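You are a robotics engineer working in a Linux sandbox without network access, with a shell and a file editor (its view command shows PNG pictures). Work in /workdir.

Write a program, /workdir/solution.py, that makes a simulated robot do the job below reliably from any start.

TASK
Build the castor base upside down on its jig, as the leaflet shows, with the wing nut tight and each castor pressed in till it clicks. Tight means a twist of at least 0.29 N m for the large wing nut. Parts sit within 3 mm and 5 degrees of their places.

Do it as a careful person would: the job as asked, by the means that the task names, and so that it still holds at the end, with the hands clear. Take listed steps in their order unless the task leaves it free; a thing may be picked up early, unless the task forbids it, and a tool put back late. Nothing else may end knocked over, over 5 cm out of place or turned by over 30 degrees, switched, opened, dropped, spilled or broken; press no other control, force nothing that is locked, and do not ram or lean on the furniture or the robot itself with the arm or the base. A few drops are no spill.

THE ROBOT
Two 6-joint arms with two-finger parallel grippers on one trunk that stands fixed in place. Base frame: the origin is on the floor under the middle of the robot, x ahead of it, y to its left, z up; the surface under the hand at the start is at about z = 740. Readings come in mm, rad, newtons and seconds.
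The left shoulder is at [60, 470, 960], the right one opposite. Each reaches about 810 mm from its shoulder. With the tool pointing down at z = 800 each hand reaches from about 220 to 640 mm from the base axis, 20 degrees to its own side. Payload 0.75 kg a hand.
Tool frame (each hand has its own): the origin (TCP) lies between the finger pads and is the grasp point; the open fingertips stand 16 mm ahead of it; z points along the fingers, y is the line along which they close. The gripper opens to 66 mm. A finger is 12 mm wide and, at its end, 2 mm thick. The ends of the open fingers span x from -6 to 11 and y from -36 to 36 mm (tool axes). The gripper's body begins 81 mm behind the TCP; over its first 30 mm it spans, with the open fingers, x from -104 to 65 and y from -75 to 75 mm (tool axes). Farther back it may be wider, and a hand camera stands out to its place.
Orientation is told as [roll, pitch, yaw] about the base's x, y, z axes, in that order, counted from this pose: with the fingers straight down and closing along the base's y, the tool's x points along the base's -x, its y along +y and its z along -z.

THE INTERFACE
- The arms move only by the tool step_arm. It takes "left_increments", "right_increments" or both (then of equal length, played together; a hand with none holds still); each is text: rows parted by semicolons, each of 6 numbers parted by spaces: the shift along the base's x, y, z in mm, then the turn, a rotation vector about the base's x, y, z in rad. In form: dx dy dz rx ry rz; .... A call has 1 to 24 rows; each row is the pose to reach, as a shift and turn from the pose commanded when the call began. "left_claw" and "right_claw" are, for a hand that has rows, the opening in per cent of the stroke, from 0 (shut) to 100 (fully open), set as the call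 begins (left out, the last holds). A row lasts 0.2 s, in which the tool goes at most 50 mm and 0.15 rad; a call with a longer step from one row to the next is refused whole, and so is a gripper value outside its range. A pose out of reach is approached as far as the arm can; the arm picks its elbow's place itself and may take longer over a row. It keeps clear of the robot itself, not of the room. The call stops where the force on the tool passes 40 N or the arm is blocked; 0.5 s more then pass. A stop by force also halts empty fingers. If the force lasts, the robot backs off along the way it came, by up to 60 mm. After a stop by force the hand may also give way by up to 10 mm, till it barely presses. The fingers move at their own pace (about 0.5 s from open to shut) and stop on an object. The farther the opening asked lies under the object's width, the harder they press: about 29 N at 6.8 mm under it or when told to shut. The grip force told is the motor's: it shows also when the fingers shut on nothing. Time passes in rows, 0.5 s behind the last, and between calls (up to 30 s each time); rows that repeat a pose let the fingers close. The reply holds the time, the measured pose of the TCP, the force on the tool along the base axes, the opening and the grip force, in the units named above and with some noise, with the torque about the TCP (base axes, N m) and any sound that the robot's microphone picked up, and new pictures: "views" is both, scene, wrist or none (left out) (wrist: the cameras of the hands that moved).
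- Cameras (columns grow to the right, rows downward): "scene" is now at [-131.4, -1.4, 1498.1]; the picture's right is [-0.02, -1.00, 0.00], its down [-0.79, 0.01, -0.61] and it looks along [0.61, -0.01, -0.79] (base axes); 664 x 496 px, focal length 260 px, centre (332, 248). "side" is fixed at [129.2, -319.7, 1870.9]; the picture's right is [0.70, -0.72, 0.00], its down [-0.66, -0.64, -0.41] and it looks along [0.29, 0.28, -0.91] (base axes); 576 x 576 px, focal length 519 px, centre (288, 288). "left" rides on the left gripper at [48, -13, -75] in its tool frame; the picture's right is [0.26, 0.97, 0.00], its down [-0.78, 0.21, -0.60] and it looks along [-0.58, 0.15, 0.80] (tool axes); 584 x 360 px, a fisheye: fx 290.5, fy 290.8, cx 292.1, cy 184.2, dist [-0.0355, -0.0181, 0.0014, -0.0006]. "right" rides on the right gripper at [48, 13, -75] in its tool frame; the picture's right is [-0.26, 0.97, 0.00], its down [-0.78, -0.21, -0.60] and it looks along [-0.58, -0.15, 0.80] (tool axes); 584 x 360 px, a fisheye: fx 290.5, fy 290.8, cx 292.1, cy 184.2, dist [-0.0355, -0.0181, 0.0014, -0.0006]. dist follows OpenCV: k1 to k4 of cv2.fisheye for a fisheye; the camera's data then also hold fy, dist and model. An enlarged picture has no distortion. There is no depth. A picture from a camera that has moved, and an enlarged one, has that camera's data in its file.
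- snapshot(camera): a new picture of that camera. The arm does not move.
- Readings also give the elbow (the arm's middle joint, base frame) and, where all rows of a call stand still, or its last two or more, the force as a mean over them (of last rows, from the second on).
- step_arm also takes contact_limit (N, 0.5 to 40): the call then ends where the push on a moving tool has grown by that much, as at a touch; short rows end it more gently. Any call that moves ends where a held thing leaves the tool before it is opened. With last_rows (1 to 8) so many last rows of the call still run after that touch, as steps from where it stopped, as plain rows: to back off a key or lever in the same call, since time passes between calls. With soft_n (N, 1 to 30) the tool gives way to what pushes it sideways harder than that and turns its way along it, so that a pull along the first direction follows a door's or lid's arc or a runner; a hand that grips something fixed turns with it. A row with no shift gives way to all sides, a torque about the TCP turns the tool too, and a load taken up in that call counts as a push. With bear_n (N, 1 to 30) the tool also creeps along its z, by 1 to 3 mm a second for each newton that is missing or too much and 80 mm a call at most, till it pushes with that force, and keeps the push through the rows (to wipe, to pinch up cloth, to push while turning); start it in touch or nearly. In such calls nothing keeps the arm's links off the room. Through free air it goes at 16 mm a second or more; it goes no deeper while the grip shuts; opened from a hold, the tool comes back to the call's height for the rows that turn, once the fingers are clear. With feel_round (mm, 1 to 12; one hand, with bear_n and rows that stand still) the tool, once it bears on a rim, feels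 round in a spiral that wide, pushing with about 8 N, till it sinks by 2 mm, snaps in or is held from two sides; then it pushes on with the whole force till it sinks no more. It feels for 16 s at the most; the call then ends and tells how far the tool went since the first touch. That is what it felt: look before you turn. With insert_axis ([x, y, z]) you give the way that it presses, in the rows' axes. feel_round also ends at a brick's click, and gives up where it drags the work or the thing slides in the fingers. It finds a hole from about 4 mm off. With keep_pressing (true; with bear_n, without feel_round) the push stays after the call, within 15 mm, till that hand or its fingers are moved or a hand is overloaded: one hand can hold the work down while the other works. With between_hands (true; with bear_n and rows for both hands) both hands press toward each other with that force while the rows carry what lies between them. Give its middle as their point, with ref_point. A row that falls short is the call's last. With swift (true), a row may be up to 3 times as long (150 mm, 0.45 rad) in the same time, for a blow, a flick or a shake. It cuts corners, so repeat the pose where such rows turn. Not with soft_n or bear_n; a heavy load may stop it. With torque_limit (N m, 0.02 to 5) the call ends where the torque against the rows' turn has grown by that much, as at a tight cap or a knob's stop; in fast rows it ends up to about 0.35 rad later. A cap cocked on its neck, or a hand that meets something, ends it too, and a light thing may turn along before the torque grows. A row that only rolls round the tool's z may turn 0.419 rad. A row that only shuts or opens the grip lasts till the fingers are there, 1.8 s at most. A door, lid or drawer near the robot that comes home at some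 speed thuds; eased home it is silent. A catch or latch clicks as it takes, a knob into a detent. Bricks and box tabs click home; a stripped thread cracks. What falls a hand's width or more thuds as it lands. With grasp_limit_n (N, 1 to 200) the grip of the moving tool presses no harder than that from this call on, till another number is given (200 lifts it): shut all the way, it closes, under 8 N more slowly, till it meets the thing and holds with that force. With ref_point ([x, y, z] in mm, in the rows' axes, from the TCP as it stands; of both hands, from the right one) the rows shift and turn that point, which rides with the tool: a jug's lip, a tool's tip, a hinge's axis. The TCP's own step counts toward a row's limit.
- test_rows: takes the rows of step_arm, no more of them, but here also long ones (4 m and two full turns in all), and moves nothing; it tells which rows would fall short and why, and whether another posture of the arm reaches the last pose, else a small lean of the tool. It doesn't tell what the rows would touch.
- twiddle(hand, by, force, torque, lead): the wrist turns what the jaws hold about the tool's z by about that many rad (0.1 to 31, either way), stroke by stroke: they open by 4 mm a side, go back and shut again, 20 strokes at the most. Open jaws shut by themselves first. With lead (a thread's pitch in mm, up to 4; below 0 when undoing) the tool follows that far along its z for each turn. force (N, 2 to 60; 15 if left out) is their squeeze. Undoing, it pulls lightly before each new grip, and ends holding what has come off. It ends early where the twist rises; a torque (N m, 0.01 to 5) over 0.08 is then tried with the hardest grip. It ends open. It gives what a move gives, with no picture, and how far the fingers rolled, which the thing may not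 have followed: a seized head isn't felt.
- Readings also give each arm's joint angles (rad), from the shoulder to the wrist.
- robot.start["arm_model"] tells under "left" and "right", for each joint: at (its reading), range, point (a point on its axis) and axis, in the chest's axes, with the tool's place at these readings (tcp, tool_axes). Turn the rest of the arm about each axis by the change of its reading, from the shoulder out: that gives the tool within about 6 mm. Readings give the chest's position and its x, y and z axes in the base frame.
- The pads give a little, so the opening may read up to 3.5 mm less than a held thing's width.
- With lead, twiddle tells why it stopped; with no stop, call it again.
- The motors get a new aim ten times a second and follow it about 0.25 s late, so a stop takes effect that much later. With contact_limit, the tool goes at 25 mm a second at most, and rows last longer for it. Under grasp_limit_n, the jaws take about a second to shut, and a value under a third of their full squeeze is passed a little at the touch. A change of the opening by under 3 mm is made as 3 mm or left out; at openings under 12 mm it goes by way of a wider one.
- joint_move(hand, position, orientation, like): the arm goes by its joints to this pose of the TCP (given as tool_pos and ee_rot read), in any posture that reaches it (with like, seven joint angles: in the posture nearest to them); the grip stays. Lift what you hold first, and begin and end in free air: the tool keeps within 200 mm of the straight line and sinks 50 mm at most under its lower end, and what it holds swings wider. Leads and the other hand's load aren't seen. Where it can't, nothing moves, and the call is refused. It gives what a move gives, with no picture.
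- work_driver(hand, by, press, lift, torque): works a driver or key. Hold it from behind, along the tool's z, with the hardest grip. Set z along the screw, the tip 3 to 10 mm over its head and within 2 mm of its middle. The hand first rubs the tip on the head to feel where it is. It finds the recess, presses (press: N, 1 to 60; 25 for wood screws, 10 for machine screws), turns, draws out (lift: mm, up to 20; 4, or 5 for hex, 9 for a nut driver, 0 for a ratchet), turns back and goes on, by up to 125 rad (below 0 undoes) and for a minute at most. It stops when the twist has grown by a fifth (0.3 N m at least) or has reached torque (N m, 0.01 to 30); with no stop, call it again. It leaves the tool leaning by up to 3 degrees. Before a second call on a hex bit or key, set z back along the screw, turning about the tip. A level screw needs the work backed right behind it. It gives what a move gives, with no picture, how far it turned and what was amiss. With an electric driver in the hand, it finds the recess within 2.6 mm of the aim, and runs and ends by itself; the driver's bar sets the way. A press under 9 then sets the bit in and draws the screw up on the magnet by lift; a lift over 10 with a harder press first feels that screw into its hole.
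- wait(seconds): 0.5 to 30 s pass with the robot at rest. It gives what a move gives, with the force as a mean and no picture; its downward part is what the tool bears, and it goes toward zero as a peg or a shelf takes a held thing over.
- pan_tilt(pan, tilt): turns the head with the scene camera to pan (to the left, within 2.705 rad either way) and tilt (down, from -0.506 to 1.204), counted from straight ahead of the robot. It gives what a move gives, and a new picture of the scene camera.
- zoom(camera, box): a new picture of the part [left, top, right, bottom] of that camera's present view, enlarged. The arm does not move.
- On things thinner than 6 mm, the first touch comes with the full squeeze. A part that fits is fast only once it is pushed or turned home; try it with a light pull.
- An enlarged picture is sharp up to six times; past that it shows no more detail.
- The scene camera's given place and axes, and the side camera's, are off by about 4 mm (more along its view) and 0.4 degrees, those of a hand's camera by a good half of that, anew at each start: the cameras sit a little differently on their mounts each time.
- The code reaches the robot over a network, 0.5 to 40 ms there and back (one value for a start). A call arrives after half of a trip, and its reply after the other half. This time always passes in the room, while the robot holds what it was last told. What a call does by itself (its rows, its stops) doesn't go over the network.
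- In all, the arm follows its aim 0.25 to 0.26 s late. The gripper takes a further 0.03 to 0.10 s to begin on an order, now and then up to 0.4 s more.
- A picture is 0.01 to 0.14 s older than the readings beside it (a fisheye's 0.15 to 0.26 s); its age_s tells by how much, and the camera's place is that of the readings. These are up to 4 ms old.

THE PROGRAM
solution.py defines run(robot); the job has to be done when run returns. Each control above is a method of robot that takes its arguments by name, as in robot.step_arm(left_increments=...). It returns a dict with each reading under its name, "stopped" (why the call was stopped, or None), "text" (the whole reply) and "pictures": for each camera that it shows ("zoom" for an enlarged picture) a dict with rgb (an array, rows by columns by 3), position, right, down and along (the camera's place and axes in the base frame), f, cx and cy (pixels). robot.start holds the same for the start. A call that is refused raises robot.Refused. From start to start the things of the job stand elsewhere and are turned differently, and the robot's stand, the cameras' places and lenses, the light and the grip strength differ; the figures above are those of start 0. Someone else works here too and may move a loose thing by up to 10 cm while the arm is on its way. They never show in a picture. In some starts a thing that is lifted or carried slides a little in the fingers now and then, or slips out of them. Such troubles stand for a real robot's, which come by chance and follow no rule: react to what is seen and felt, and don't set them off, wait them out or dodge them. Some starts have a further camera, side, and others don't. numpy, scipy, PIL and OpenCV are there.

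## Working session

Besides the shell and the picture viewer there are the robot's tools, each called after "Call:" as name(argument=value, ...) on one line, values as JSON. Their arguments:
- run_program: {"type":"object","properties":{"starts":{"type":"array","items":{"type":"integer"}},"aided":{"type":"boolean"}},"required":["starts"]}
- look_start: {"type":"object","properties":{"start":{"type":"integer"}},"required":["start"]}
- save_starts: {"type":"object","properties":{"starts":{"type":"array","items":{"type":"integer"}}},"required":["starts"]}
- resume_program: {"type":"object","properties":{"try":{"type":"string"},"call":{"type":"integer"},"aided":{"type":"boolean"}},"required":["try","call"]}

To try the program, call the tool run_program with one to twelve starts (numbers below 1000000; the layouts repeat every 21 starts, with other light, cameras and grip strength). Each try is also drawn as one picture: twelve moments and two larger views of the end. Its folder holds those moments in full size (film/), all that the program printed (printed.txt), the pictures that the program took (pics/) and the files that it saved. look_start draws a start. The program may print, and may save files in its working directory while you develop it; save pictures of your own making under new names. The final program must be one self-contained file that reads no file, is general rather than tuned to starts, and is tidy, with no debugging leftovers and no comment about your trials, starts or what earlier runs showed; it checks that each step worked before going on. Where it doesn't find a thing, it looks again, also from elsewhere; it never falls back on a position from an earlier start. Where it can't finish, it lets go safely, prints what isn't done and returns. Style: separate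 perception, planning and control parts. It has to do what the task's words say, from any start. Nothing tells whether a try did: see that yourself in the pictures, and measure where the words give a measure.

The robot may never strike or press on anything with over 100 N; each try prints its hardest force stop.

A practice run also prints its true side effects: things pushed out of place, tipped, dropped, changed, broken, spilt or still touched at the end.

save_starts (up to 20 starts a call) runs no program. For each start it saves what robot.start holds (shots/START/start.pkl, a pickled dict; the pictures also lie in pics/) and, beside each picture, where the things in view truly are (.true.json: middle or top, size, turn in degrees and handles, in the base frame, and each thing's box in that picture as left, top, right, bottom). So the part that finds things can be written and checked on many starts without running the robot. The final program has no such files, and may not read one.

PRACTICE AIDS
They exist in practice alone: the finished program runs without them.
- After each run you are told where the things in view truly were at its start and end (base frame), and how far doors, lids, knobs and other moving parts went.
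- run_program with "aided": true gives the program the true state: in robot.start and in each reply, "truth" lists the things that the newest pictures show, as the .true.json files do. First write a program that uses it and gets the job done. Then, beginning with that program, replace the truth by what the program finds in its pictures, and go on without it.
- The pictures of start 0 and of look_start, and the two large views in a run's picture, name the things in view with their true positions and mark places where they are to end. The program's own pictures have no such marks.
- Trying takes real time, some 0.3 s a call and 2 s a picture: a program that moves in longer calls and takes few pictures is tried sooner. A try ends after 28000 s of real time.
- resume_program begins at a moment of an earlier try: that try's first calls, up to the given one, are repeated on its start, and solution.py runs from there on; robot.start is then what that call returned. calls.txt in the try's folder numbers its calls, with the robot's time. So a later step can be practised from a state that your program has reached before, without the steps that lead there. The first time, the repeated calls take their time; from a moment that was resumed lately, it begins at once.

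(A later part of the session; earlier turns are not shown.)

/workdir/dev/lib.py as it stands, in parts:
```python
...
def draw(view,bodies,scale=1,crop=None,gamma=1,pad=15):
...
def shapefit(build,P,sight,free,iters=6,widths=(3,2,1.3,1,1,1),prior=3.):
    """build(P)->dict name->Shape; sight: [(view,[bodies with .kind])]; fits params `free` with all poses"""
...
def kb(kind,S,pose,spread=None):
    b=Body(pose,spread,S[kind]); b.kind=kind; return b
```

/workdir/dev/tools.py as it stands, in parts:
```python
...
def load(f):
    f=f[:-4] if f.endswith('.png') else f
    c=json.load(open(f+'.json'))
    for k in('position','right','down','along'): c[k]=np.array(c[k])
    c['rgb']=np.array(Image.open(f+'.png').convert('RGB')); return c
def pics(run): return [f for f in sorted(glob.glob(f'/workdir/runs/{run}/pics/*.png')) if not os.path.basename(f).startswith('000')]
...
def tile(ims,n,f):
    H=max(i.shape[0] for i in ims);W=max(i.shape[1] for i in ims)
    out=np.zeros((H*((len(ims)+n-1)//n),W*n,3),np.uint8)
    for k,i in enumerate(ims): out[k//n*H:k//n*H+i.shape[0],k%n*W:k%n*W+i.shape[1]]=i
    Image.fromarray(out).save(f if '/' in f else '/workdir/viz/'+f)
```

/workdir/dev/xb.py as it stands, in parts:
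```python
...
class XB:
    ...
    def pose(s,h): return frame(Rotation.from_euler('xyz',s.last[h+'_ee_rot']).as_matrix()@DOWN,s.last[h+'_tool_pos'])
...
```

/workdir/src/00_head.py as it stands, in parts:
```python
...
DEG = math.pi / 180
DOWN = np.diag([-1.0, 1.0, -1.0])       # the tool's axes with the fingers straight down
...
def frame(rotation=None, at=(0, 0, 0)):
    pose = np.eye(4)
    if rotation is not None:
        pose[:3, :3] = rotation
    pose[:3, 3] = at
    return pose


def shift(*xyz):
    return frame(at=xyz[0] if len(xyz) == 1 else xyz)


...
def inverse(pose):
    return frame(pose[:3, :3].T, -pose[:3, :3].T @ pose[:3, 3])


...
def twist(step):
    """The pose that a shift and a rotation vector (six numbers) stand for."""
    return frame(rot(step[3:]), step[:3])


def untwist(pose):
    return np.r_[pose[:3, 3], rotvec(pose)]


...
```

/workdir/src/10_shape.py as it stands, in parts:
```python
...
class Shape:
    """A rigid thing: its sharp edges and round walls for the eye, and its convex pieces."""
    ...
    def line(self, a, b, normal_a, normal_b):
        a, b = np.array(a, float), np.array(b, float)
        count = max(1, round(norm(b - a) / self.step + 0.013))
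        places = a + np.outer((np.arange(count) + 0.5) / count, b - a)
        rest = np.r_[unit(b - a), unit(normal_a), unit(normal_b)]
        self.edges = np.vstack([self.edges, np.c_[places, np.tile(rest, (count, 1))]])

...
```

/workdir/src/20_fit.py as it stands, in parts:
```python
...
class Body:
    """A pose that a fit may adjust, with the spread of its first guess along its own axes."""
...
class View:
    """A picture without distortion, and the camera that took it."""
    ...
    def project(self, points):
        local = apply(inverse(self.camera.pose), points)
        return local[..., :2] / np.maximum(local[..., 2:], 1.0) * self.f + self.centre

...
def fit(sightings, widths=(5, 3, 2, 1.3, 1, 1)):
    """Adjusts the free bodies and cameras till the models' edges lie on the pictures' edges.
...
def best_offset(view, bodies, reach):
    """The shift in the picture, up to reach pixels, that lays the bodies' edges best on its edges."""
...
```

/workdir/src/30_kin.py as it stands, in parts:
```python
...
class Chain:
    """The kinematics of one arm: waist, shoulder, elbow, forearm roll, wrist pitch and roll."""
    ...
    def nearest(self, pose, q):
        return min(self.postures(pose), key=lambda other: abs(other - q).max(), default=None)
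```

```bash
cd /workdir/dev; cat > v1.py <<'E'
from lib import *
log=pickle.load(open('/workdir/runs/008_start0/log.pkl','rb')); P=[l for l in log if 'pic' in l]
print([(i,l['tag'],round(l['pic']['f'])) for i,l in enumerate(P)])
tile([cv2.resize(l['pic']['rgb'],(450,450),interpolation=cv2.INTER_AREA) for l in P if l['tag'] in('castor','nut','washer','bush','lying')][:12],4,'a.png')
tile([cv2.resize(l['pic']['rgb'],(400,400),interpolation=cv2.INTER_AREA) for l in P if l['tag'] in('finger','grip')][:12],4,'b.png')
tile([cv2.resize(l['pic']['rgb'],(450,450),interpolation=cv2.INTER_AREA) for l in P if l['tag'] in('disc','leg','head')][:12],4,'c.png')
E
python3 v1.py
```

```text
[(0, 'cal', 263), (1, 'cal', 263), (2, 'cal', 263), (3, 'cal', 263), (4, 'cal', 263), (5, 'cal', 263), (6, 'cal', 263), (7, 'castor', 784), (8, 'castor', 784), (9, 'nut', 784), (10, 'nut', 784), (11, 'washer', 784), (12, 'washer', 784), (13, 'washer', 784), (14, 'bush', 784), (15, 'bush', 784), (16, 'lying', 784), (17, 'lying', 784), (18, 'disc', 424), (19, 'disc', 424), (20, 'leg', 424), (21, 'leg', 424), (22, 'leg', 424), (23, 'leg', 424), (24, 'head', 784), (25, 'head', 784), (26, 'finger', 263), (27, 'finger', 263), (28, 'finger', 263), (29, 'finger', 263), (30, 'finger', 263), (31, 'finger', 263), (32, 'grip', 136), (33, 'grip', 263), (34, 'grip', 136), (35, 'grip', 263), (36, 'grip', 136), (37, 'grip', 263)]
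```

View /workdir/viz/a.png

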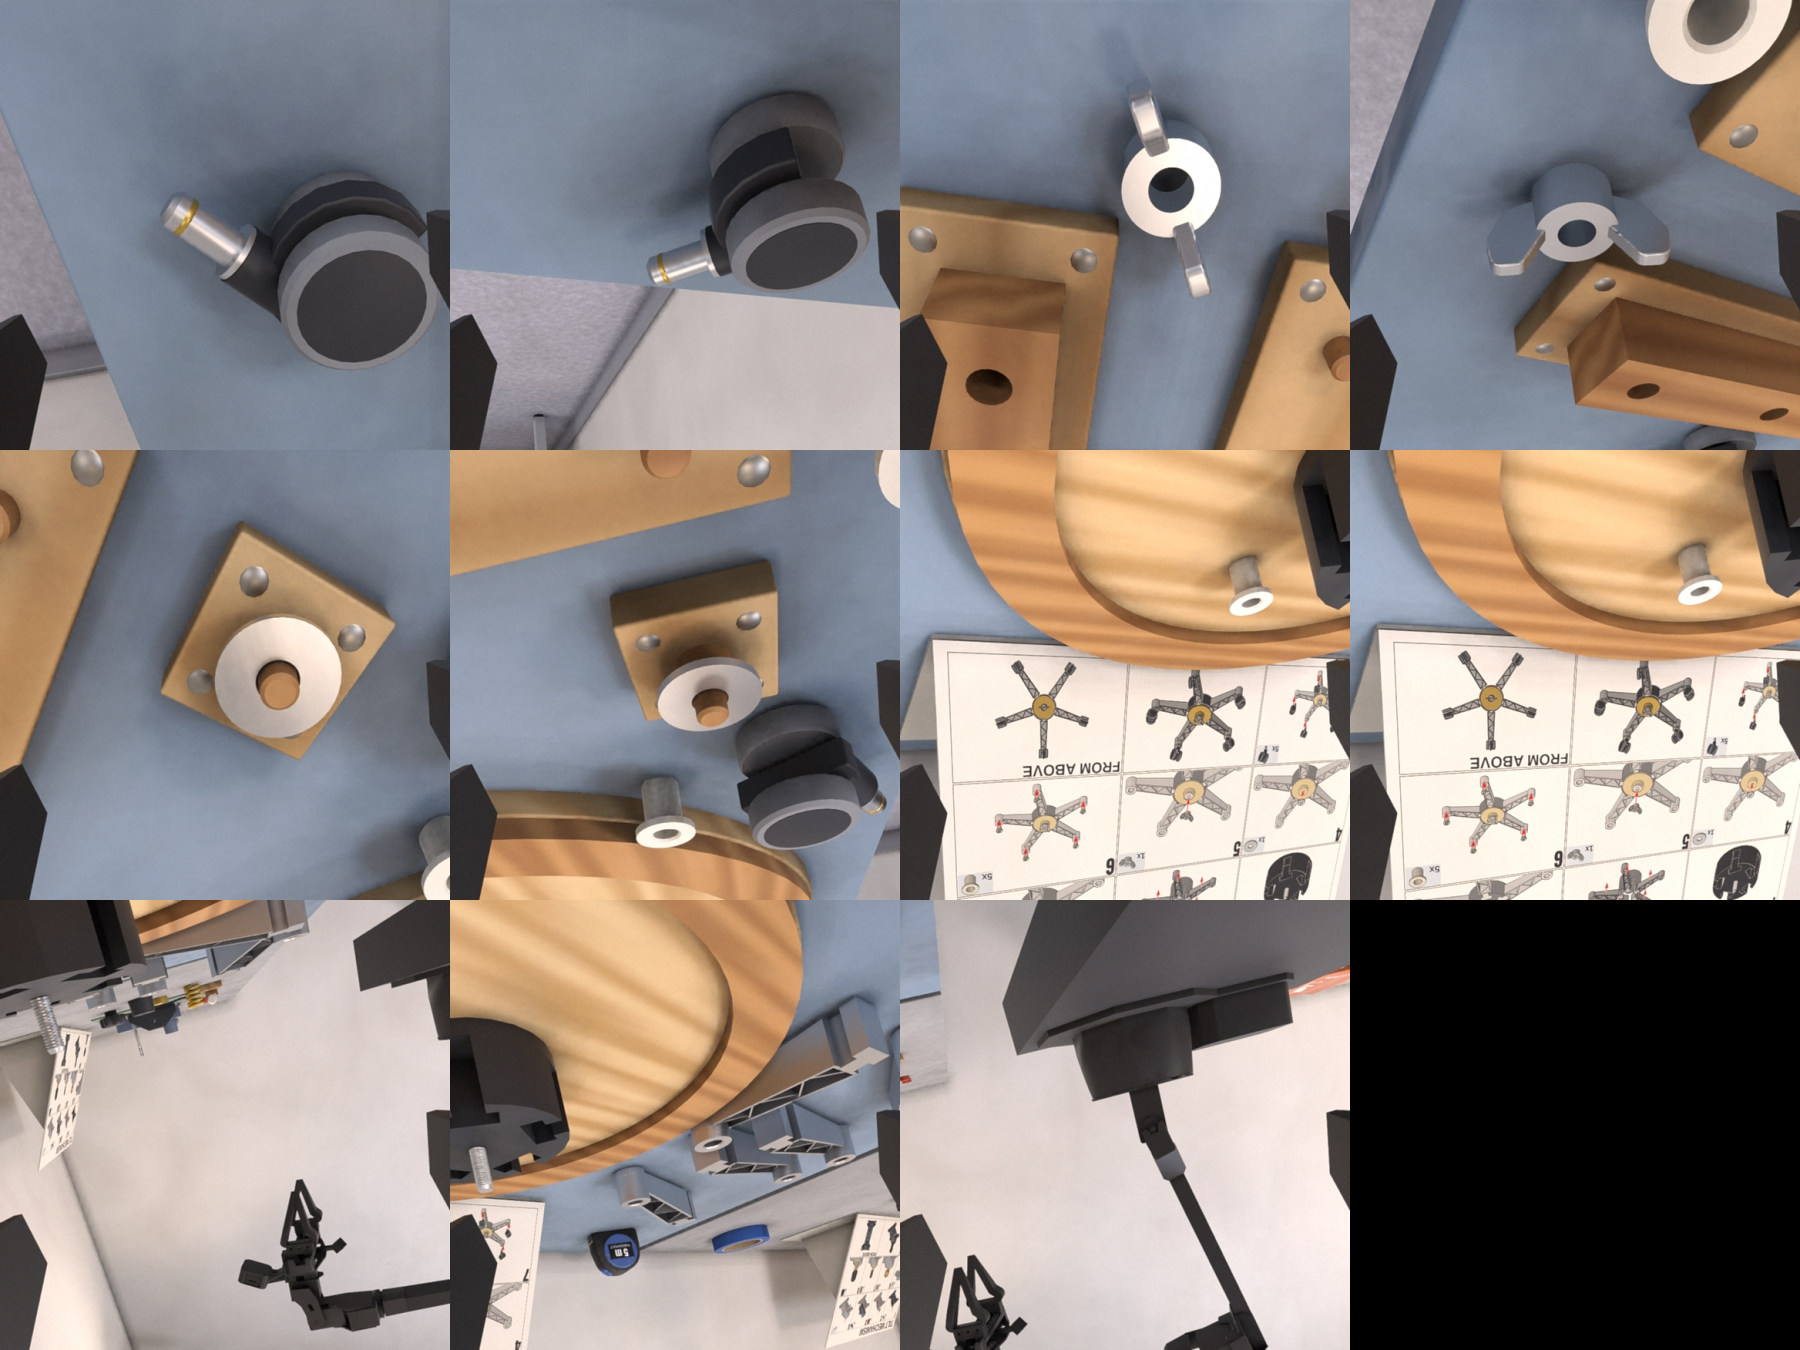

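View /workdir/viz/b.png

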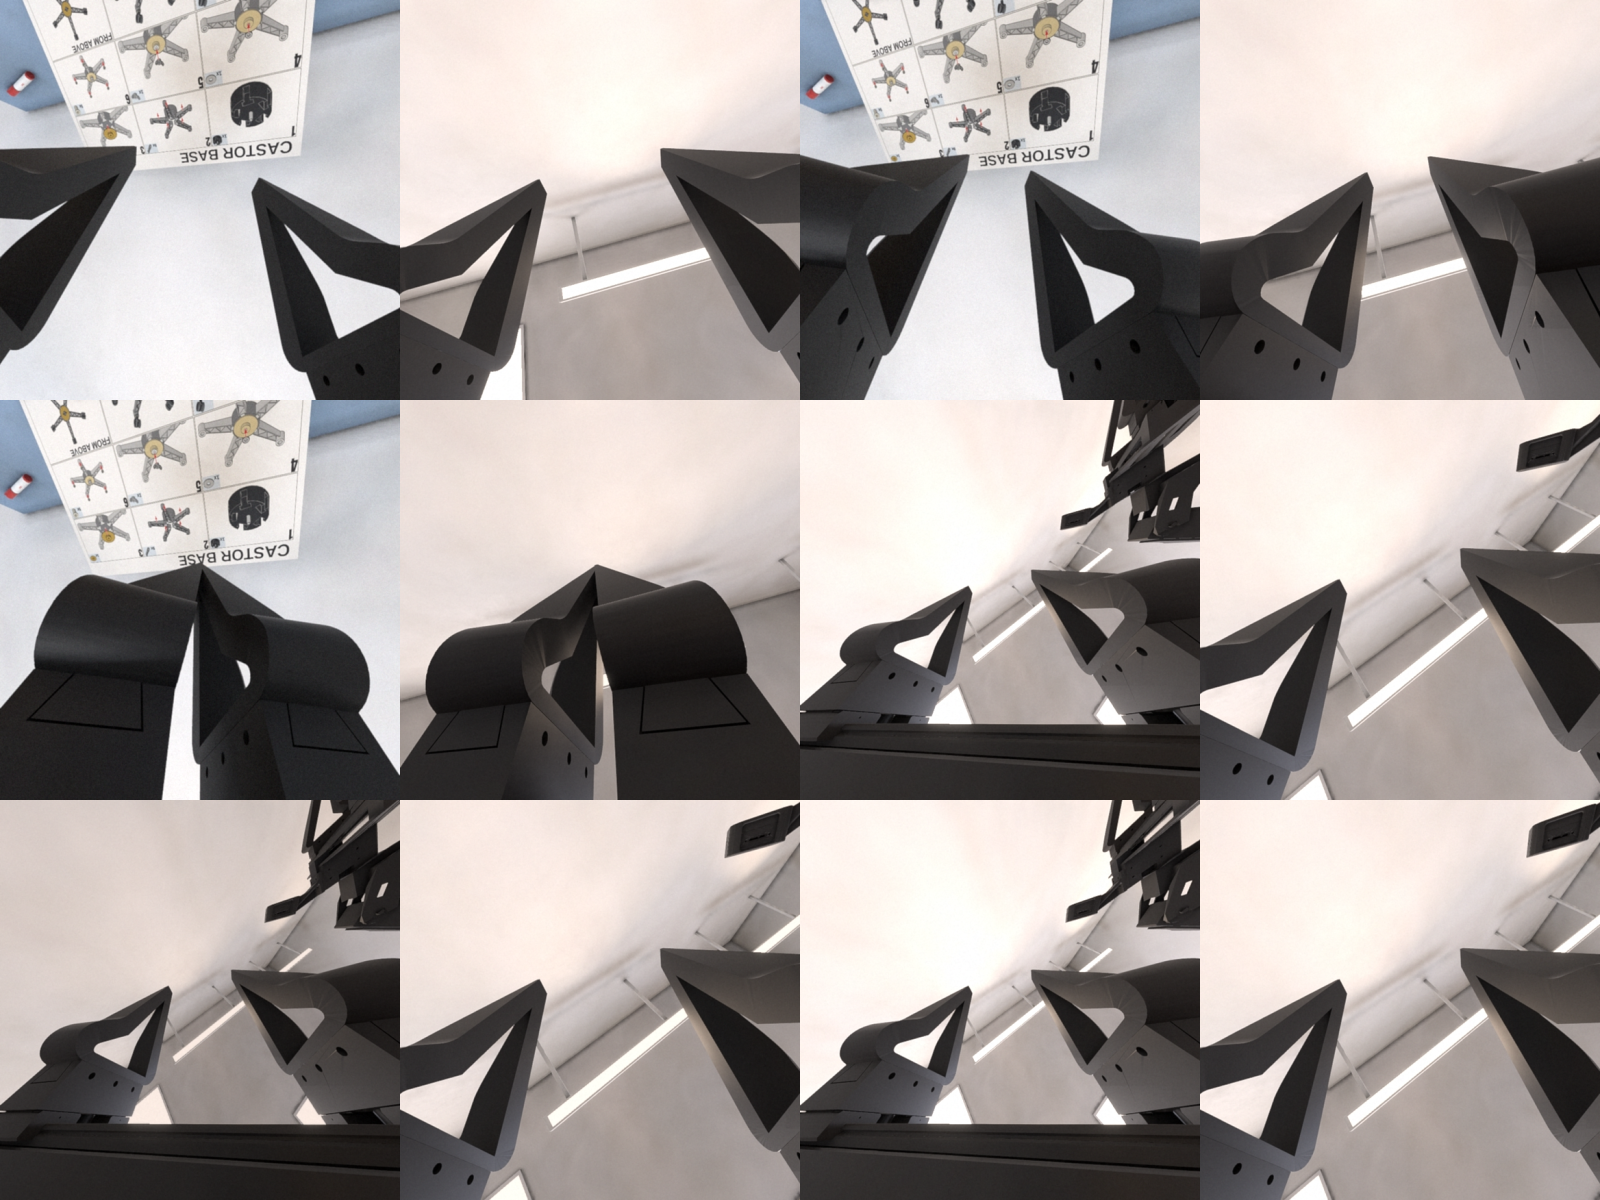

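View /workdir/viz/c.png

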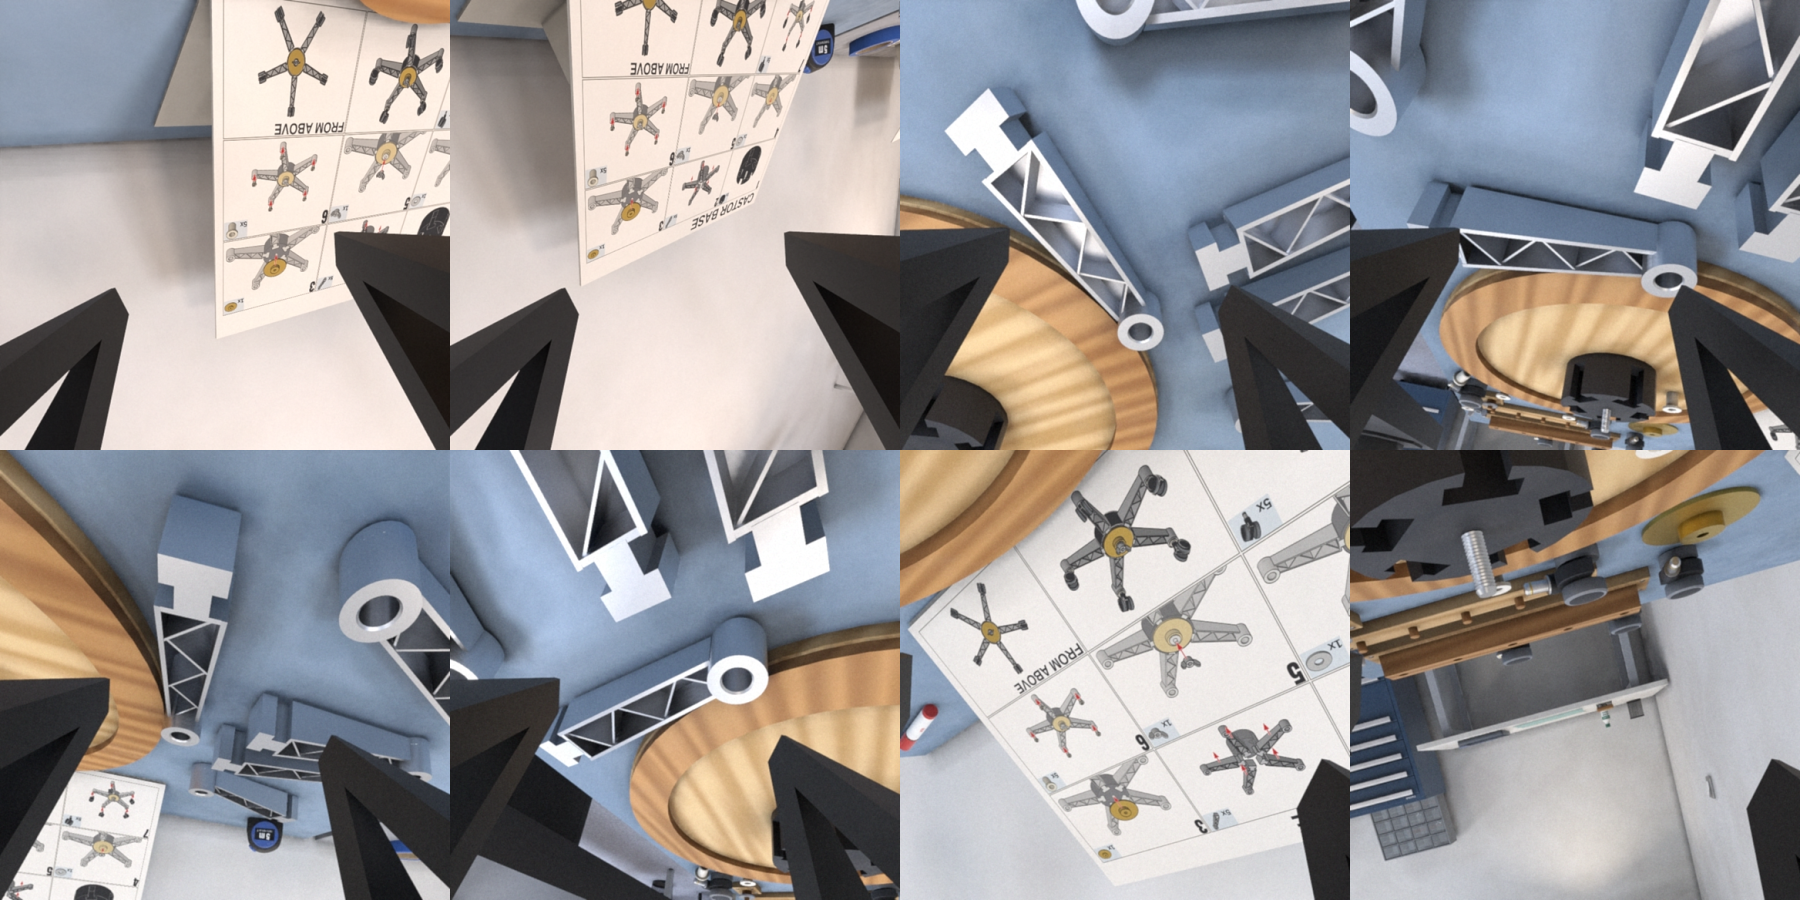

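```bash
cd /workdir/dev; cat > t1.py <<'E'
from m_err import *
log=pickle.load(open(f'/workdir/runs/008_start0/log.pkl','rb'))
for l in log:
    if l['tag']!='move': continue
    h=l['h']; c=CH[h]; q=np.array(l[h+'_joint angles'])[Chain.JOINTS]
    x=[x for x in l['text'].split('\n') if not x.startswith(('left_','right_','chest','head','t:')) and 'allow a turn' not in x]
    if x: print(l['t'],h,q,c.nearest(l['cmd'][h],q),l[h+'_tool_pos'],l['cmd'][h][:3,3],l[h+'_elbow'],x)
E
python3 t1.py
```

```text
66.3 right [ 0.6    0.035  2.257  1.367  0.028 -1.325] [ 1.144  0.067  2.177  2.565 -1.03  -1.139] [423.9, -214.2, 927.1] [ 271.282 -231.11   892.015] [118.2, -429.9, 1258.0] ["right hand out of reach, approached as far as the arm can: row 8 (row 8: the arm can't take that pose from this posture; short by 3.0 mm and 0.07 rad)"]
67.0 right [ 0.6    0.035  2.257  1.356  0.028 -1.318] [ 1.144  0.219  2.234  2.477 -0.86  -0.989] [424.1, -214.2, 927.3] [ 271.282 -231.11   832.015] [118.2, -429.9, 1258.0] ["right hand out of reach, approached as far as the arm can: row 1 (row 1: the arm can't take that pose from this posture; short by 28.0 mm and 0.0 rad)"]
67.9 right [ 0.6    0.035  2.255  1.335  0.028 -1.297] [ 1.144  0.067  2.177  2.565 -1.03  -1.139] [424.2, -214.2, 927.4] [ 271.282 -231.11   892.015] [118.2, -429.9, 1258.0] ["right hand out of reach, approached as far as the arm can: row 1 (row 1: the arm can't take that pose from this posture; short by 28.0 mm and 0.0 rad)"]
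68.8 right [ 0.6    0.035  2.248  1.363  0.028 -1.325] [ 0.492  0.487  1.504  0.002  1.099 -0.032] [425.9, -212.9, 930.2] [ 480.512 -244.025  875.561] [118.2, -429.9, 1258.0] ["right hand out of reach, approached as far as the arm can: row 1 (row 1: the arm can't take that pose from this posture; short by 35.0 mm and 0.14 rad)"]
69.6 right [ 0.6    0.035  2.248  1.367  0.026 -1.328] [ 0.492  0.583  1.561  0.002  0.945 -0.032] [426.1, -212.8, 930.3] [ 480.512 -244.025  815.561] [118.2, -429.9, 1258.0] ["right hand out of reach, approached as far as the arm can: row 1 (row 1: the arm can't take that pose from this posture; short by 27.0 mm and 0.0 rad)"]
70.4 right [ 0.6    0.035  2.248  1.36   0.026 -1.325] [ 0.492  0.487  1.504  0.002  1.099 -0.032] [426.2, -212.8, 930.4] [ 480.512 -244.025  875.561] [118.2, -429.9, 1258.0] ["right hand out of reach, approached as far as the arm can: row 1 (row 1: the arm can't take that pose from this posture; short by 28.0 mm and 0.0 rad)"]
77.6 right [ 1.028 -0.183  2.449  1.227  0.042 -1.147] [ 0.935  0.179  1.921 -0.004  0.989  0.064] [252.6, -135.3, 943.9] [ 287.112 -163.666  893.687] [61.8, -466.0, 1266.1] ["right hand out of reach, approached as far as the arm can: row 8 (row 8: the arm can't take that pose from this posture; short by 16.0 mm and 0.07 rad)"]
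78.3 right [ 1.031 -0.183  2.449  1.194  0.038 -1.11 ] [ 0.935  0.295  1.99  -0.004  0.804  0.065] [252.2, -135.2, 943.8] [ 287.112 -163.666  833.687] [62.0, -467.1, 1266.1] ["right hand out of reach, approached as far as the arm can: row 1 (row 1: the arm can't take that pose from this posture; short by 28.0 mm and 0.0 rad)"]
118.9 left [ 0.532  0.112  2.059 -1.314 -0.038  0.747] [ 0.688 -0.104  2.333  0.006  0.598 -0.014] [492.6, 207.1, 971.6] [312.296 261.826 891.071] [140.0, 423.0, 1252.0] ["left hand out of reach, approached as far as the arm can: row 16 (row 16: the arm can't take that pose from this posture; short by 19.0 mm and 0.087 rad)"]
119.7 left [ 0.534  0.11   2.059 -1.342 -0.037  0.77 ] [ 0.688  0.063  2.405  0.009  0.359 -0.018] [491.9, 206.6, 971.2] [312.296 261.826 831.071] [140.0, 423.0, 1252.0] ["left hand out of reach, approached as far as the arm can: row 1 (row 1: the arm can't take that pose from this posture; short by 27.0 mm and 0.0 rad)"]
120.4 left [ 0.534  0.11   2.059 -1.367 -0.037  0.794] [ 0.688 -0.104  2.333  0.006  0.598 -0.014] [491.7, 206.7, 971.0] [312.296 261.826 891.071] [138.9, 423.2, 1251.9] ["left hand out of reach, approached as far as the arm can: row 1 (row 1: the arm can't take that pose from this posture; short by 28.0 mm and 0.0 rad)"]
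132.1 left [ 0.557  0.49   1.016  2.932 -0.717 -3.06 ] [ 0.781  0.32   1.426  1.843 -0.699 -1.608] [627.5, 148.4, 1097.3] [ 566.744  142.04  1112.875] [225.1, 366.9, 1197.0] ['left hand out of reach, approached as far as the arm can: row 4 (row 4: joint 6 at its end (1 is at the shoulder); short by 9.0 mm and 0.052 rad)']
145.8 right [ 0.656  0.243  1.765 -3.053  0.895  2.922] [ 0.393  0.208  1.818 -1.688 -1.095  1.203] [528.1, -126.3, 1198.0] [ 420. -130. 1050.] [163.0, -391.0, 1237.0] ['right hand out of reach, approached as far as the arm can: row 4 (row 4: joint 4 at its end (1 is at the shoulder); short by 14.0 mm and 0.175 rad)']
146.7 left [ 0.579  0.504  1.012  2.967 -0.656 -3.061] [0.836 0.537 1.001 0.213 1.362 0.559] [625.1, 126.0, 1098.7] [ 399.592   32.62  1007.859] [225.0, 362.1, 1194.0] ['left hand out of reach, approached as far as the arm can: row 2 (row 2: joint 6 at its end (1 is at the shoulder); short by 12.0 mm and 0.07 rad)']
149.6 left [ 0.574  0.517  0.991  2.7   -0.878 -3.06 ] [ 0.841  0.563  0.949  0.     1.63  -0.729] [629.0, 179.8, 1079.2] [ 400.   90. 1000.] [227.9, 361.0, 1191.1] ['left hand out of reach, approached as far as the arm can: row 2 (row 2: joint 6 at its end (1 is at the shoulder); short by 1.0 mm and 0.122 rad)']
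150.4 left [ 0.574  0.513  1.     2.7   -0.869 -3.06 ] [ 0.841  0.563  0.949  0.     1.63  -2.059] [628.7, 179.4, 1078.9] [ 400.   90. 1000.] [227.1, 361.9, 1191.9] ['left hand out of reach, approached as far as the arm can: row 1 (row 1: joint 6 at its end (1 is at the shoulder); short by 1.0 mm and 0.122 rad)']
```

```bash
cd /workdir/dev
cat > v1.py <<'E'
from lib import *
log=pickle.load(open('/workdir/runs/008_start0/log.pkl','rb')); P=[l for l in log if 'pic' in l]
ims=[]
for i in(26,27):
    l=P[i]; print(l['left_grip_width'],l['pic']['cx'],l['pic']['cy'])
    im=(255*(l['pic']['rgb']/255.)**.5).astype(np.uint8)[180:584]; im=cv2.resize(im,None,fx=2,fy=2,interpolation=cv2.INTER_CUBIC)
    for x in range(0,584,50):
        for y in range(200,584,50): cv2.circle(im,(2*x,2*(y-180)),2,(255,0,0),-1)
    ims.append(im)
print(P[28]['left_grip_width'])
tile(ims,1,'a.png')
E
python3 v1.py
```

```text
66.1 292.1 301.8
66.1 292.1 301.8
33.0
```

View /workdir/viz/a.png

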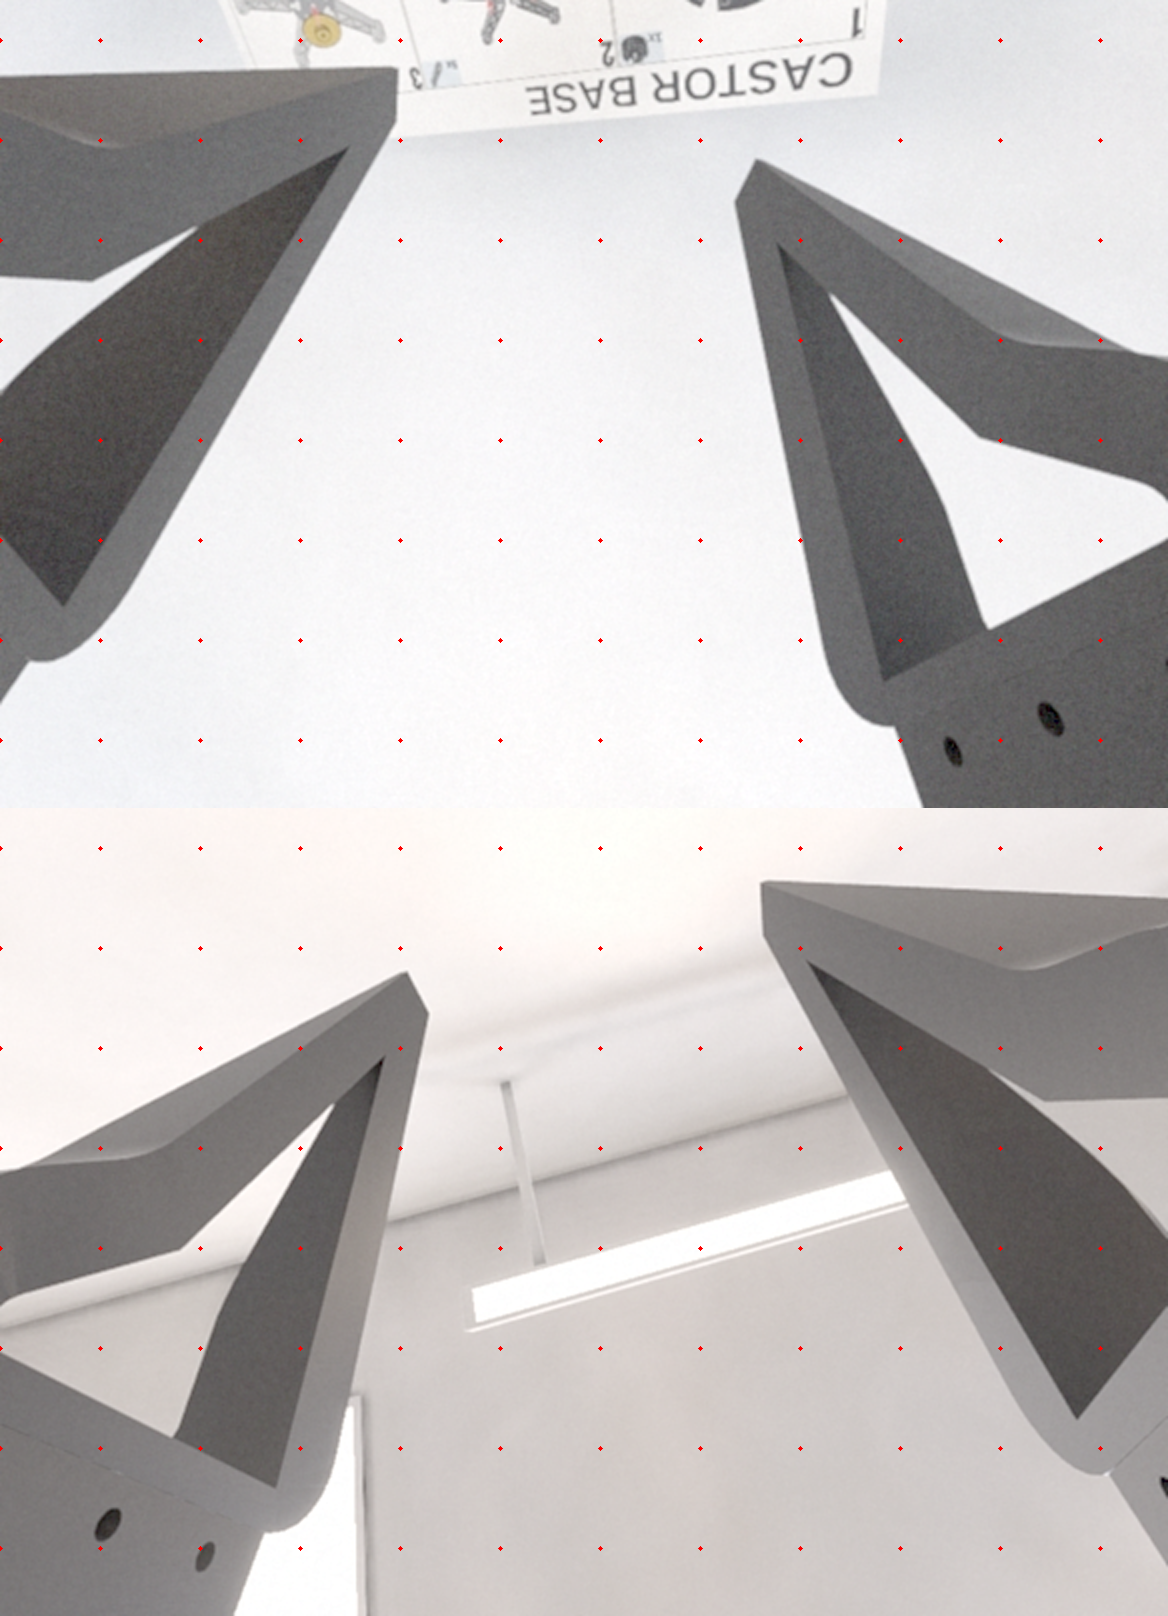

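```bash
cd /workdir/dev; cat > t1.py <<'E'
from lib import *
from scipy.optimize import least_squares
log=pickle.load(open('/workdir/runs/008_start0/log.pkl','rb')); P=[l for l in log if 'pic' in l]
pts={'left':dict(A=((397,68),(757,159)),B=((396,120),(735,203)),C=((348,146),(778,243)),D=((65,605),(884,681)),E=((92,281),(979,436)),F=((105,147),(1015,342)),G=((30,660),(895,726))),
'right':dict(A=((407,163),(761,74)),B=((428,206),(764,128)),C=((385,248),(807,153)),D=((277,679),(1078,611)),E=((182,441),(1046,293)),F=((150,347),(1030,160)),G=((263,724),(1108,666)))}
for h,l in(('left',P[26]),('right',P[27])):
    tool=frame(Rotation.from_euler('xyz',l[h+'_ee_rot']).as_matrix()@DOWN,l[h+'_tool_pos']); v=View(l['pic']); v.camera.pose=inverse(tool)@v.told; print(v.camera.pose)
    for k,(a,b) in pts[h].items():
        uv=(np.array([a,b])+.5)/2-.5+[0,180]
        s=least_squares(lambda x:(v.project(np.array([x*[1,-1,1],x]))-uv).ravel(),[0,33,0]); print(k,s.x,s.fun.round(1))
E
python3 t1.py
```

```text
[[  0.256  -0.776  -0.576  48.   ]
 [  0.967   0.204   0.154 -12.518]
 [ -0.002  -0.596   0.803 -74.917]
 [  0.      0.      0.      1.   ]]
A [ 4.062 40.175 32.673] [-0.1  0.2  0.1 -0.3]
B [-6.955 39.446 31.081] [-0.2  0.8  0.2 -0.9]
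C [-3.822 42.538 11.533] [-0.   0.1  0.  -0.1]
D [-27.052  48.728 -53.371] [-0.1  1.   0.1 -1.2]
E [  5.343  48.51  -37.669] [-0.   0.2  0.  -0.2]
F [ 16.605  48.309 -32.201] [-0.2  0.9  0.3 -1.2]
G [-29.037  49.477 -57.523] [-0.1  0.7  0.1 -0.9]
[[ -0.257  -0.776  -0.576  47.955]
 [  0.966  -0.205  -0.154  11.081]
 [  0.001  -0.596   0.803 -74.484]
 [  0.      0.      0.      1.   ]]
A [12.785 31.321 10.149] [-0.  -0.1  0.   0.1]
B [ 4.017 30.866  8.664] [ 0.1  0.2 -0.  -0.2]
C [ 7.242 32.573 -7.747] [-0.  -0.1  0.   0. ]
D [-10.48   37.358 -57.8  ] [ 0.1  0.7 -0.1 -0.6]
E [ 14.708  36.794 -46.038] [ 0.1  0.5 -0.1 -0.4]
F [ 23.004  36.97  -41.262] [-0.2 -0.8  0.1  0.6]
G [-10.453  36.988 -61.377] [ 0.1  1.1 -0.1 -0.8]
```

```bash
cd /workdir/dev; cat >> t1.py <<'E'
V={}
for h,l in(('left',P[26]),('right',P[27])):
    tool=frame(Rotation.from_euler('xyz',l[h+'_ee_rot']).as_matrix()@DOWN,l[h+'_tool_pos']); v=View(l['pic']); V[h]=(v,inverse(tool)@v.told)
K='ABCDEFG'
def res(x):
    X=x[:21].reshape(7,3); r=[]
    for i,h in enumerate(V):
        v,m=V[h]; e=x[21+6*i:27+6*i]; v.camera.pose=m@twist(e*[1,1,1,DEG,DEG,DEG]); r+=list(e/[2,2,2,.2,.2,.2])
        for k,p in zip(K,X): r+=list((v.project(np.array([p*[1,-1,1],p]))-((np.array(pts[h][k])+.5)/2-.5+[0,180])).ravel()/.5)
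    r+=[(X[0,1]+X[1,1]-66.1)/.2]
    return np.array(r)
s=least_squares(res,np.r_[np.tile([0,33,0.],7),np.zeros(12)]); print(s.x[:21].reshape(7,3),s.x[21:].reshape(2,6),s.cost)
f=pics('004_start0'); z=[x for x in f if 'zoom' in x]
c=load(z[37]); tile([cv2.resize((255*(c['rgb'][330:540,60:360]/255.)**.6).astype(np.uint8),None,fx=3,fy=3,interpolation=cv2.INTER_CUBIC),cv2.resize((255*(load(z[34])['rgb'][0:380,0:300]/255.)**.6).astype(np.uint8),None,fx=1.7,fy=1.7,interpolation=cv2.INTER_CUBIC)],2,'a.png')
E
python3 t1.py | tail -10
```

```text
F [ 23.004  36.97  -41.262] [-0.2 -0.8  0.1  0.6]
G [-10.453  36.988 -61.377] [ 0.1  1.1 -0.1 -0.8]
[[ 11.037  33.358  15.006]
 [  1.896  32.743  13.368]
 [  4.916  34.925  -3.471]
 [-13.857  39.872 -56.999]
 [ 12.672  39.648 -44.185]
 [ 21.683  39.746 -39.313]
 [-14.508  39.89  -60.638]] [[ 2.182  0.566  0.885 -0.033 -0.101 -0.181]
 [ 1.122 -0.344 -0.716  0.02  -0.319  0.028]] 16.090660640896914
```

View /workdir/viz/a.png

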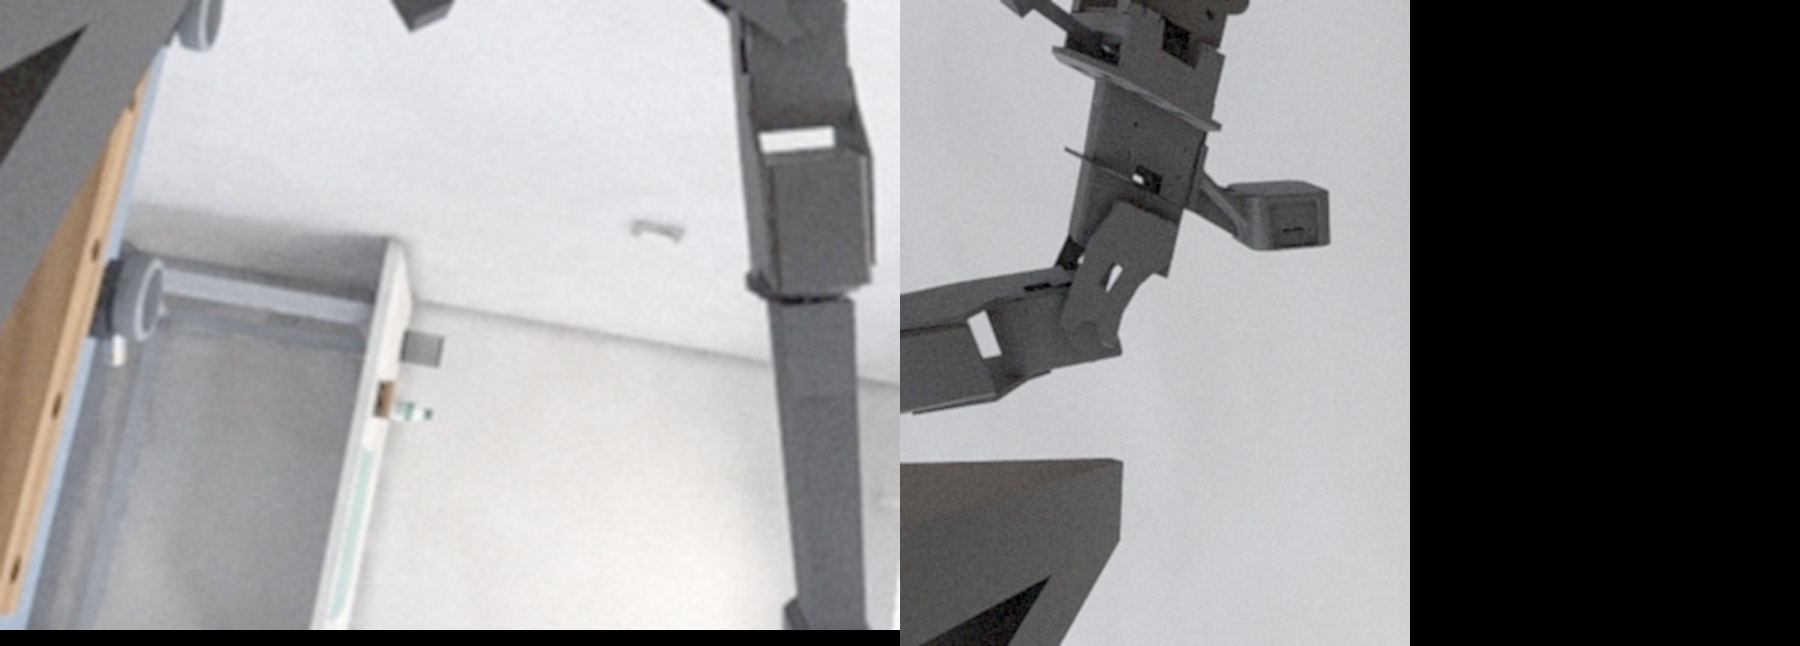

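```bash
cd /workdir/dev; cat > m_finger.py <<'E'
from lib import *
def undist(p):
    K=np.array([[p['f'],0,p['cx']-.5],[0,p.get('fy',p['f']),p['cy']-.5],[0,0,1]]); K2=np.array([[290,0,349.5],[0,290,229.5],[0,0,1]])
    m=cv2.fisheye.initUndistortRectifyMap(K,np.array(p['dist']),np.eye(3),K2,(700,440),cv2.CV_32FC1)
    return {**p,'rgb':cv2.remap(p['rgb'],*m,cv2.INTER_CUBIC,borderMode=cv2.BORDER_REPLICATE),'f':290,'cx':350,'cy':230}
P=dict(ax=9,az=16.5,bx=0,bz=15,by=0,ay=0.3,gx=-13,gy=5.5,cx=3,cz=-2,cy=1.9,dx=-13.5,dy=6,ex=10,ey=6,hx=20,hy=26,t=2)
def build(P):
    s=Shape(1.5)
    for sg in(1,-1):
        p=lambda x,y,z:np.array([x,sg*(33+y),z]); n=(0,-sg,0)
        A,B,G,C,D,E=p(P['ax'],P['ay'],P['az']),p(P['bx'],P['by'],P['bz']),p(P['gx'],P['gy'],-45),p(P['cx'],P['cy'],P['cz']),p(P['dx'],P['dy'],-45),p(P['ex'],P['ey'],-40)
        for a,b in((A,B),(B,G),(C,D),(C,E),(p(P['ax'],P['t'],P['az']),p(P['hx'],P['hy'],-30))): s.line(a,b,n,n)
    return {'f':s}
S=build(P); sight=[]
for i in range(20):
    st=pickle.load(open(f'/workdir/shots/{i}/start.pkl','rb'))
    for h in('left','right'):
        tool=frame(Rotation.from_euler('xyz',st[h+'_ee_rot']).as_matrix()@DOWN,st[h+'_tool_pos']); v=View(undist(st['pictures'][h]))
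        v.camera=Body(inverse(tool)@v.told,[2,2,2,.004,.004,.004]); b=kb('f',S,np.eye(4)); aim=best_offset(v,[b],14)[0]
        v.camera.pose=v.camera.pose@shift(-aim[0]/v.f*90,-aim[1]/v.f*90,0); fit([(v,[b])]); sight.append((v,[b]))
print([round(g[0].support,2) for v,g in sight])
free=[k for k in P if k not in('by',)]
shapefit(build,P,sight,free,iters=8,widths=(4,3,3,2,2,1.3,1,1))
e=np.array([untwist(inverse(v.camera.guess)@v.camera.pose) for v,g in sight]); print(e.mean(0),e.std(0)); print(np.sqrt(np.diag(sight[0][0].camera.covariance)))
for v,g in sight[:2]: print(v.camera.pose[:3,3]-v.camera.guess[:3,3],v.camera.guess[:3,3])
print(np.array([v.camera.guess[:3,3] for v,g in sight[::2]]).std(0),np.array([v.camera.pose[:3,3] for v,g in sight[::2]]).std(0))
tile([draw(v,g,gamma=.6) for v,g in sight[:2]],2,'a.png')
E
python3 m_finger.py
```

```text
[0.31, 0.39, 0.38, 0.34, 0.35, 0.39, 0.46, 0.26, 0.27, 0.27, 0.39, 0.24, 0.44, 0.38, 0.37, 0.25, 0.34, 0.47, 0.4, 0.33, 0.43, 0.44, 0.37, 0.28, 0.33, 0.35, 0.32, 0.32, 0.4, 0.37, 0.34, 0.36, 0.33, 0.35, 0.35, 0.3, 0.35, 0.37, 0.36, 0.41]
rms 0.605 trust 0.57
{'ax': (7.69, 0.33), 'az': (18.0, 0.44), 'bx': (-3.34, 0.31), 'bz': (15.97, 0.33), 'ay': (0.47, 0.11), 'gx': (-22.89, 0.45), 'gy': (10.43, 0.19), 'cx': (1.91, 0.32), 'cz': (-0.15, 0.34), 'cy': (2.15, 0.07), 'dx': (-13.72, 0.38), 'dy': (6.27, 0.13), 'ex': (9.77, 0.33), 'ey': (6.08, 0.16), 'hx': (17.74, 0.34), 'hy': (22.65, 0.47), 't': (3.28, 0.4)}
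[-0.59   0.032  0.019 -0.     0.    -0.001] [1.453 1.998 2.333 0.003 0.002 0.005]
[0.279 0.235 0.205 0.003 0.003 0.001]
[-2.667  2.756  1.38 ] [ 47.603 -12.7   -74.158]
[-1.342  0.772  2.166] [ 47.102  11.141 -75.235]
[0.29  0.311 0.267] [1.976 1.638 1.825]
```

View /workdir/viz/a.png

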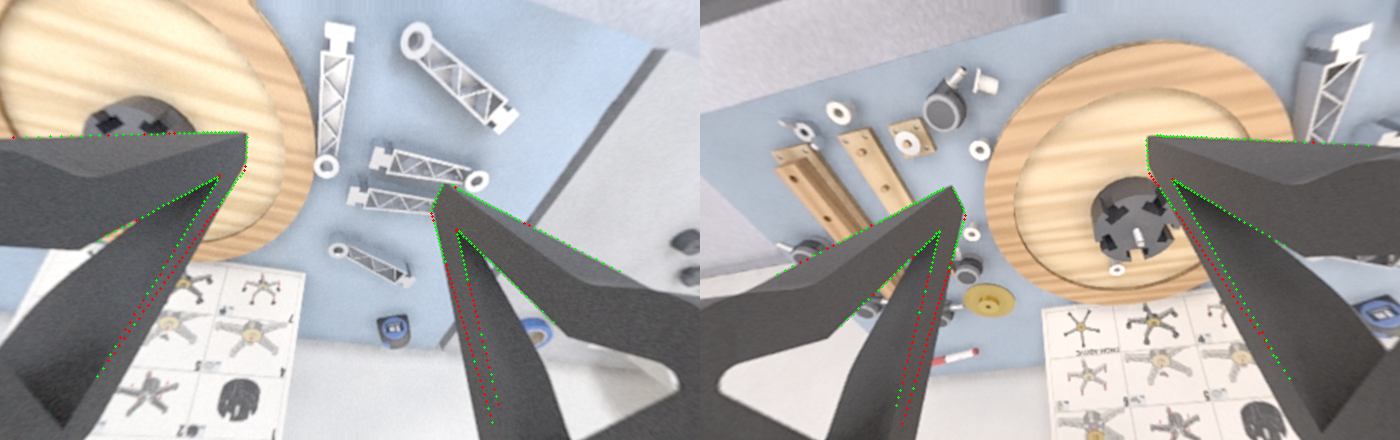

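```bash
cd /workdir/dev; sed -i "s/^P=dict(ax.*/P=dict(ax=7.7,az=17.5,bx=-2,bz=16,by=0,ay=0.3,gx=-19,gy=5.8,cx=1.9,cz=0,cy=2.1,dx=-13.7,dy=6.2,ex=9.8,ey=6,hx=17.7,hy=22.6,t=3)/; s/(A,B),(B,G),(C,D),(C,E)/(A,B),(B,G),(C,E)/; s/widths=(4,3,3,2,2,1.3,1,1)/widths=(7,5,3,2,2,1.3,1,1)/" m_finger.py; python3 m_finger.py
```

```text
[0.63, 0.62, 0.62, 0.61, 0.67, 0.65, 0.62, 0.6, 0.65, 0.64, 0.63, 0.64, 0.65, 0.65, 0.65, 0.61, 0.61, 0.65, 0.62, 0.62, 0.67, 0.66, 0.65, 0.52, 0.63, 0.63, 0.65, 0.68, 0.68, 0.63, 0.43, 0.67, 0.64, 0.65, 0.65, 0.41, 0.65, 0.66, 0.64, 0.64]
rms 0.358 trust 0.77
{'ax': (8.51, 0.33), 'az': (16.66, 0.43), 'bx': (-0.96, 0.31), 'bz': (15.85, 0.33), 'ay': (0.34, 0.11), 'gx': (-22.22, 0.41), 'gy': (5.74, 0.14), 'cx': (2.32, 0.67), 'cz': (0.06, 2.93), 'cy': (1.63, 0.3), 'dx': (-13.7, 3.0), 'dy': (6.2, 3.0), 'ex': (10.37, 0.33), 'ey': (5.4, 0.16), 'hx': (18.45, 0.34), 'hy': (20.17, 0.5), 't': (1.91, 0.41)}
[-0.53   0.071  0.053 -0.     0.    -0.   ] [1.588 1.908 2.368 0.003 0.003 0.003]
[0.23  0.172 0.25  0.002 0.002 0.001]
[-2.259  2.73   0.633] [ 47.603 -12.7   -74.158]
[-1.095  0.894  1.512] [ 47.102  11.141 -75.235]
[0.29  0.311 0.267] [1.964 1.574 1.713]
```

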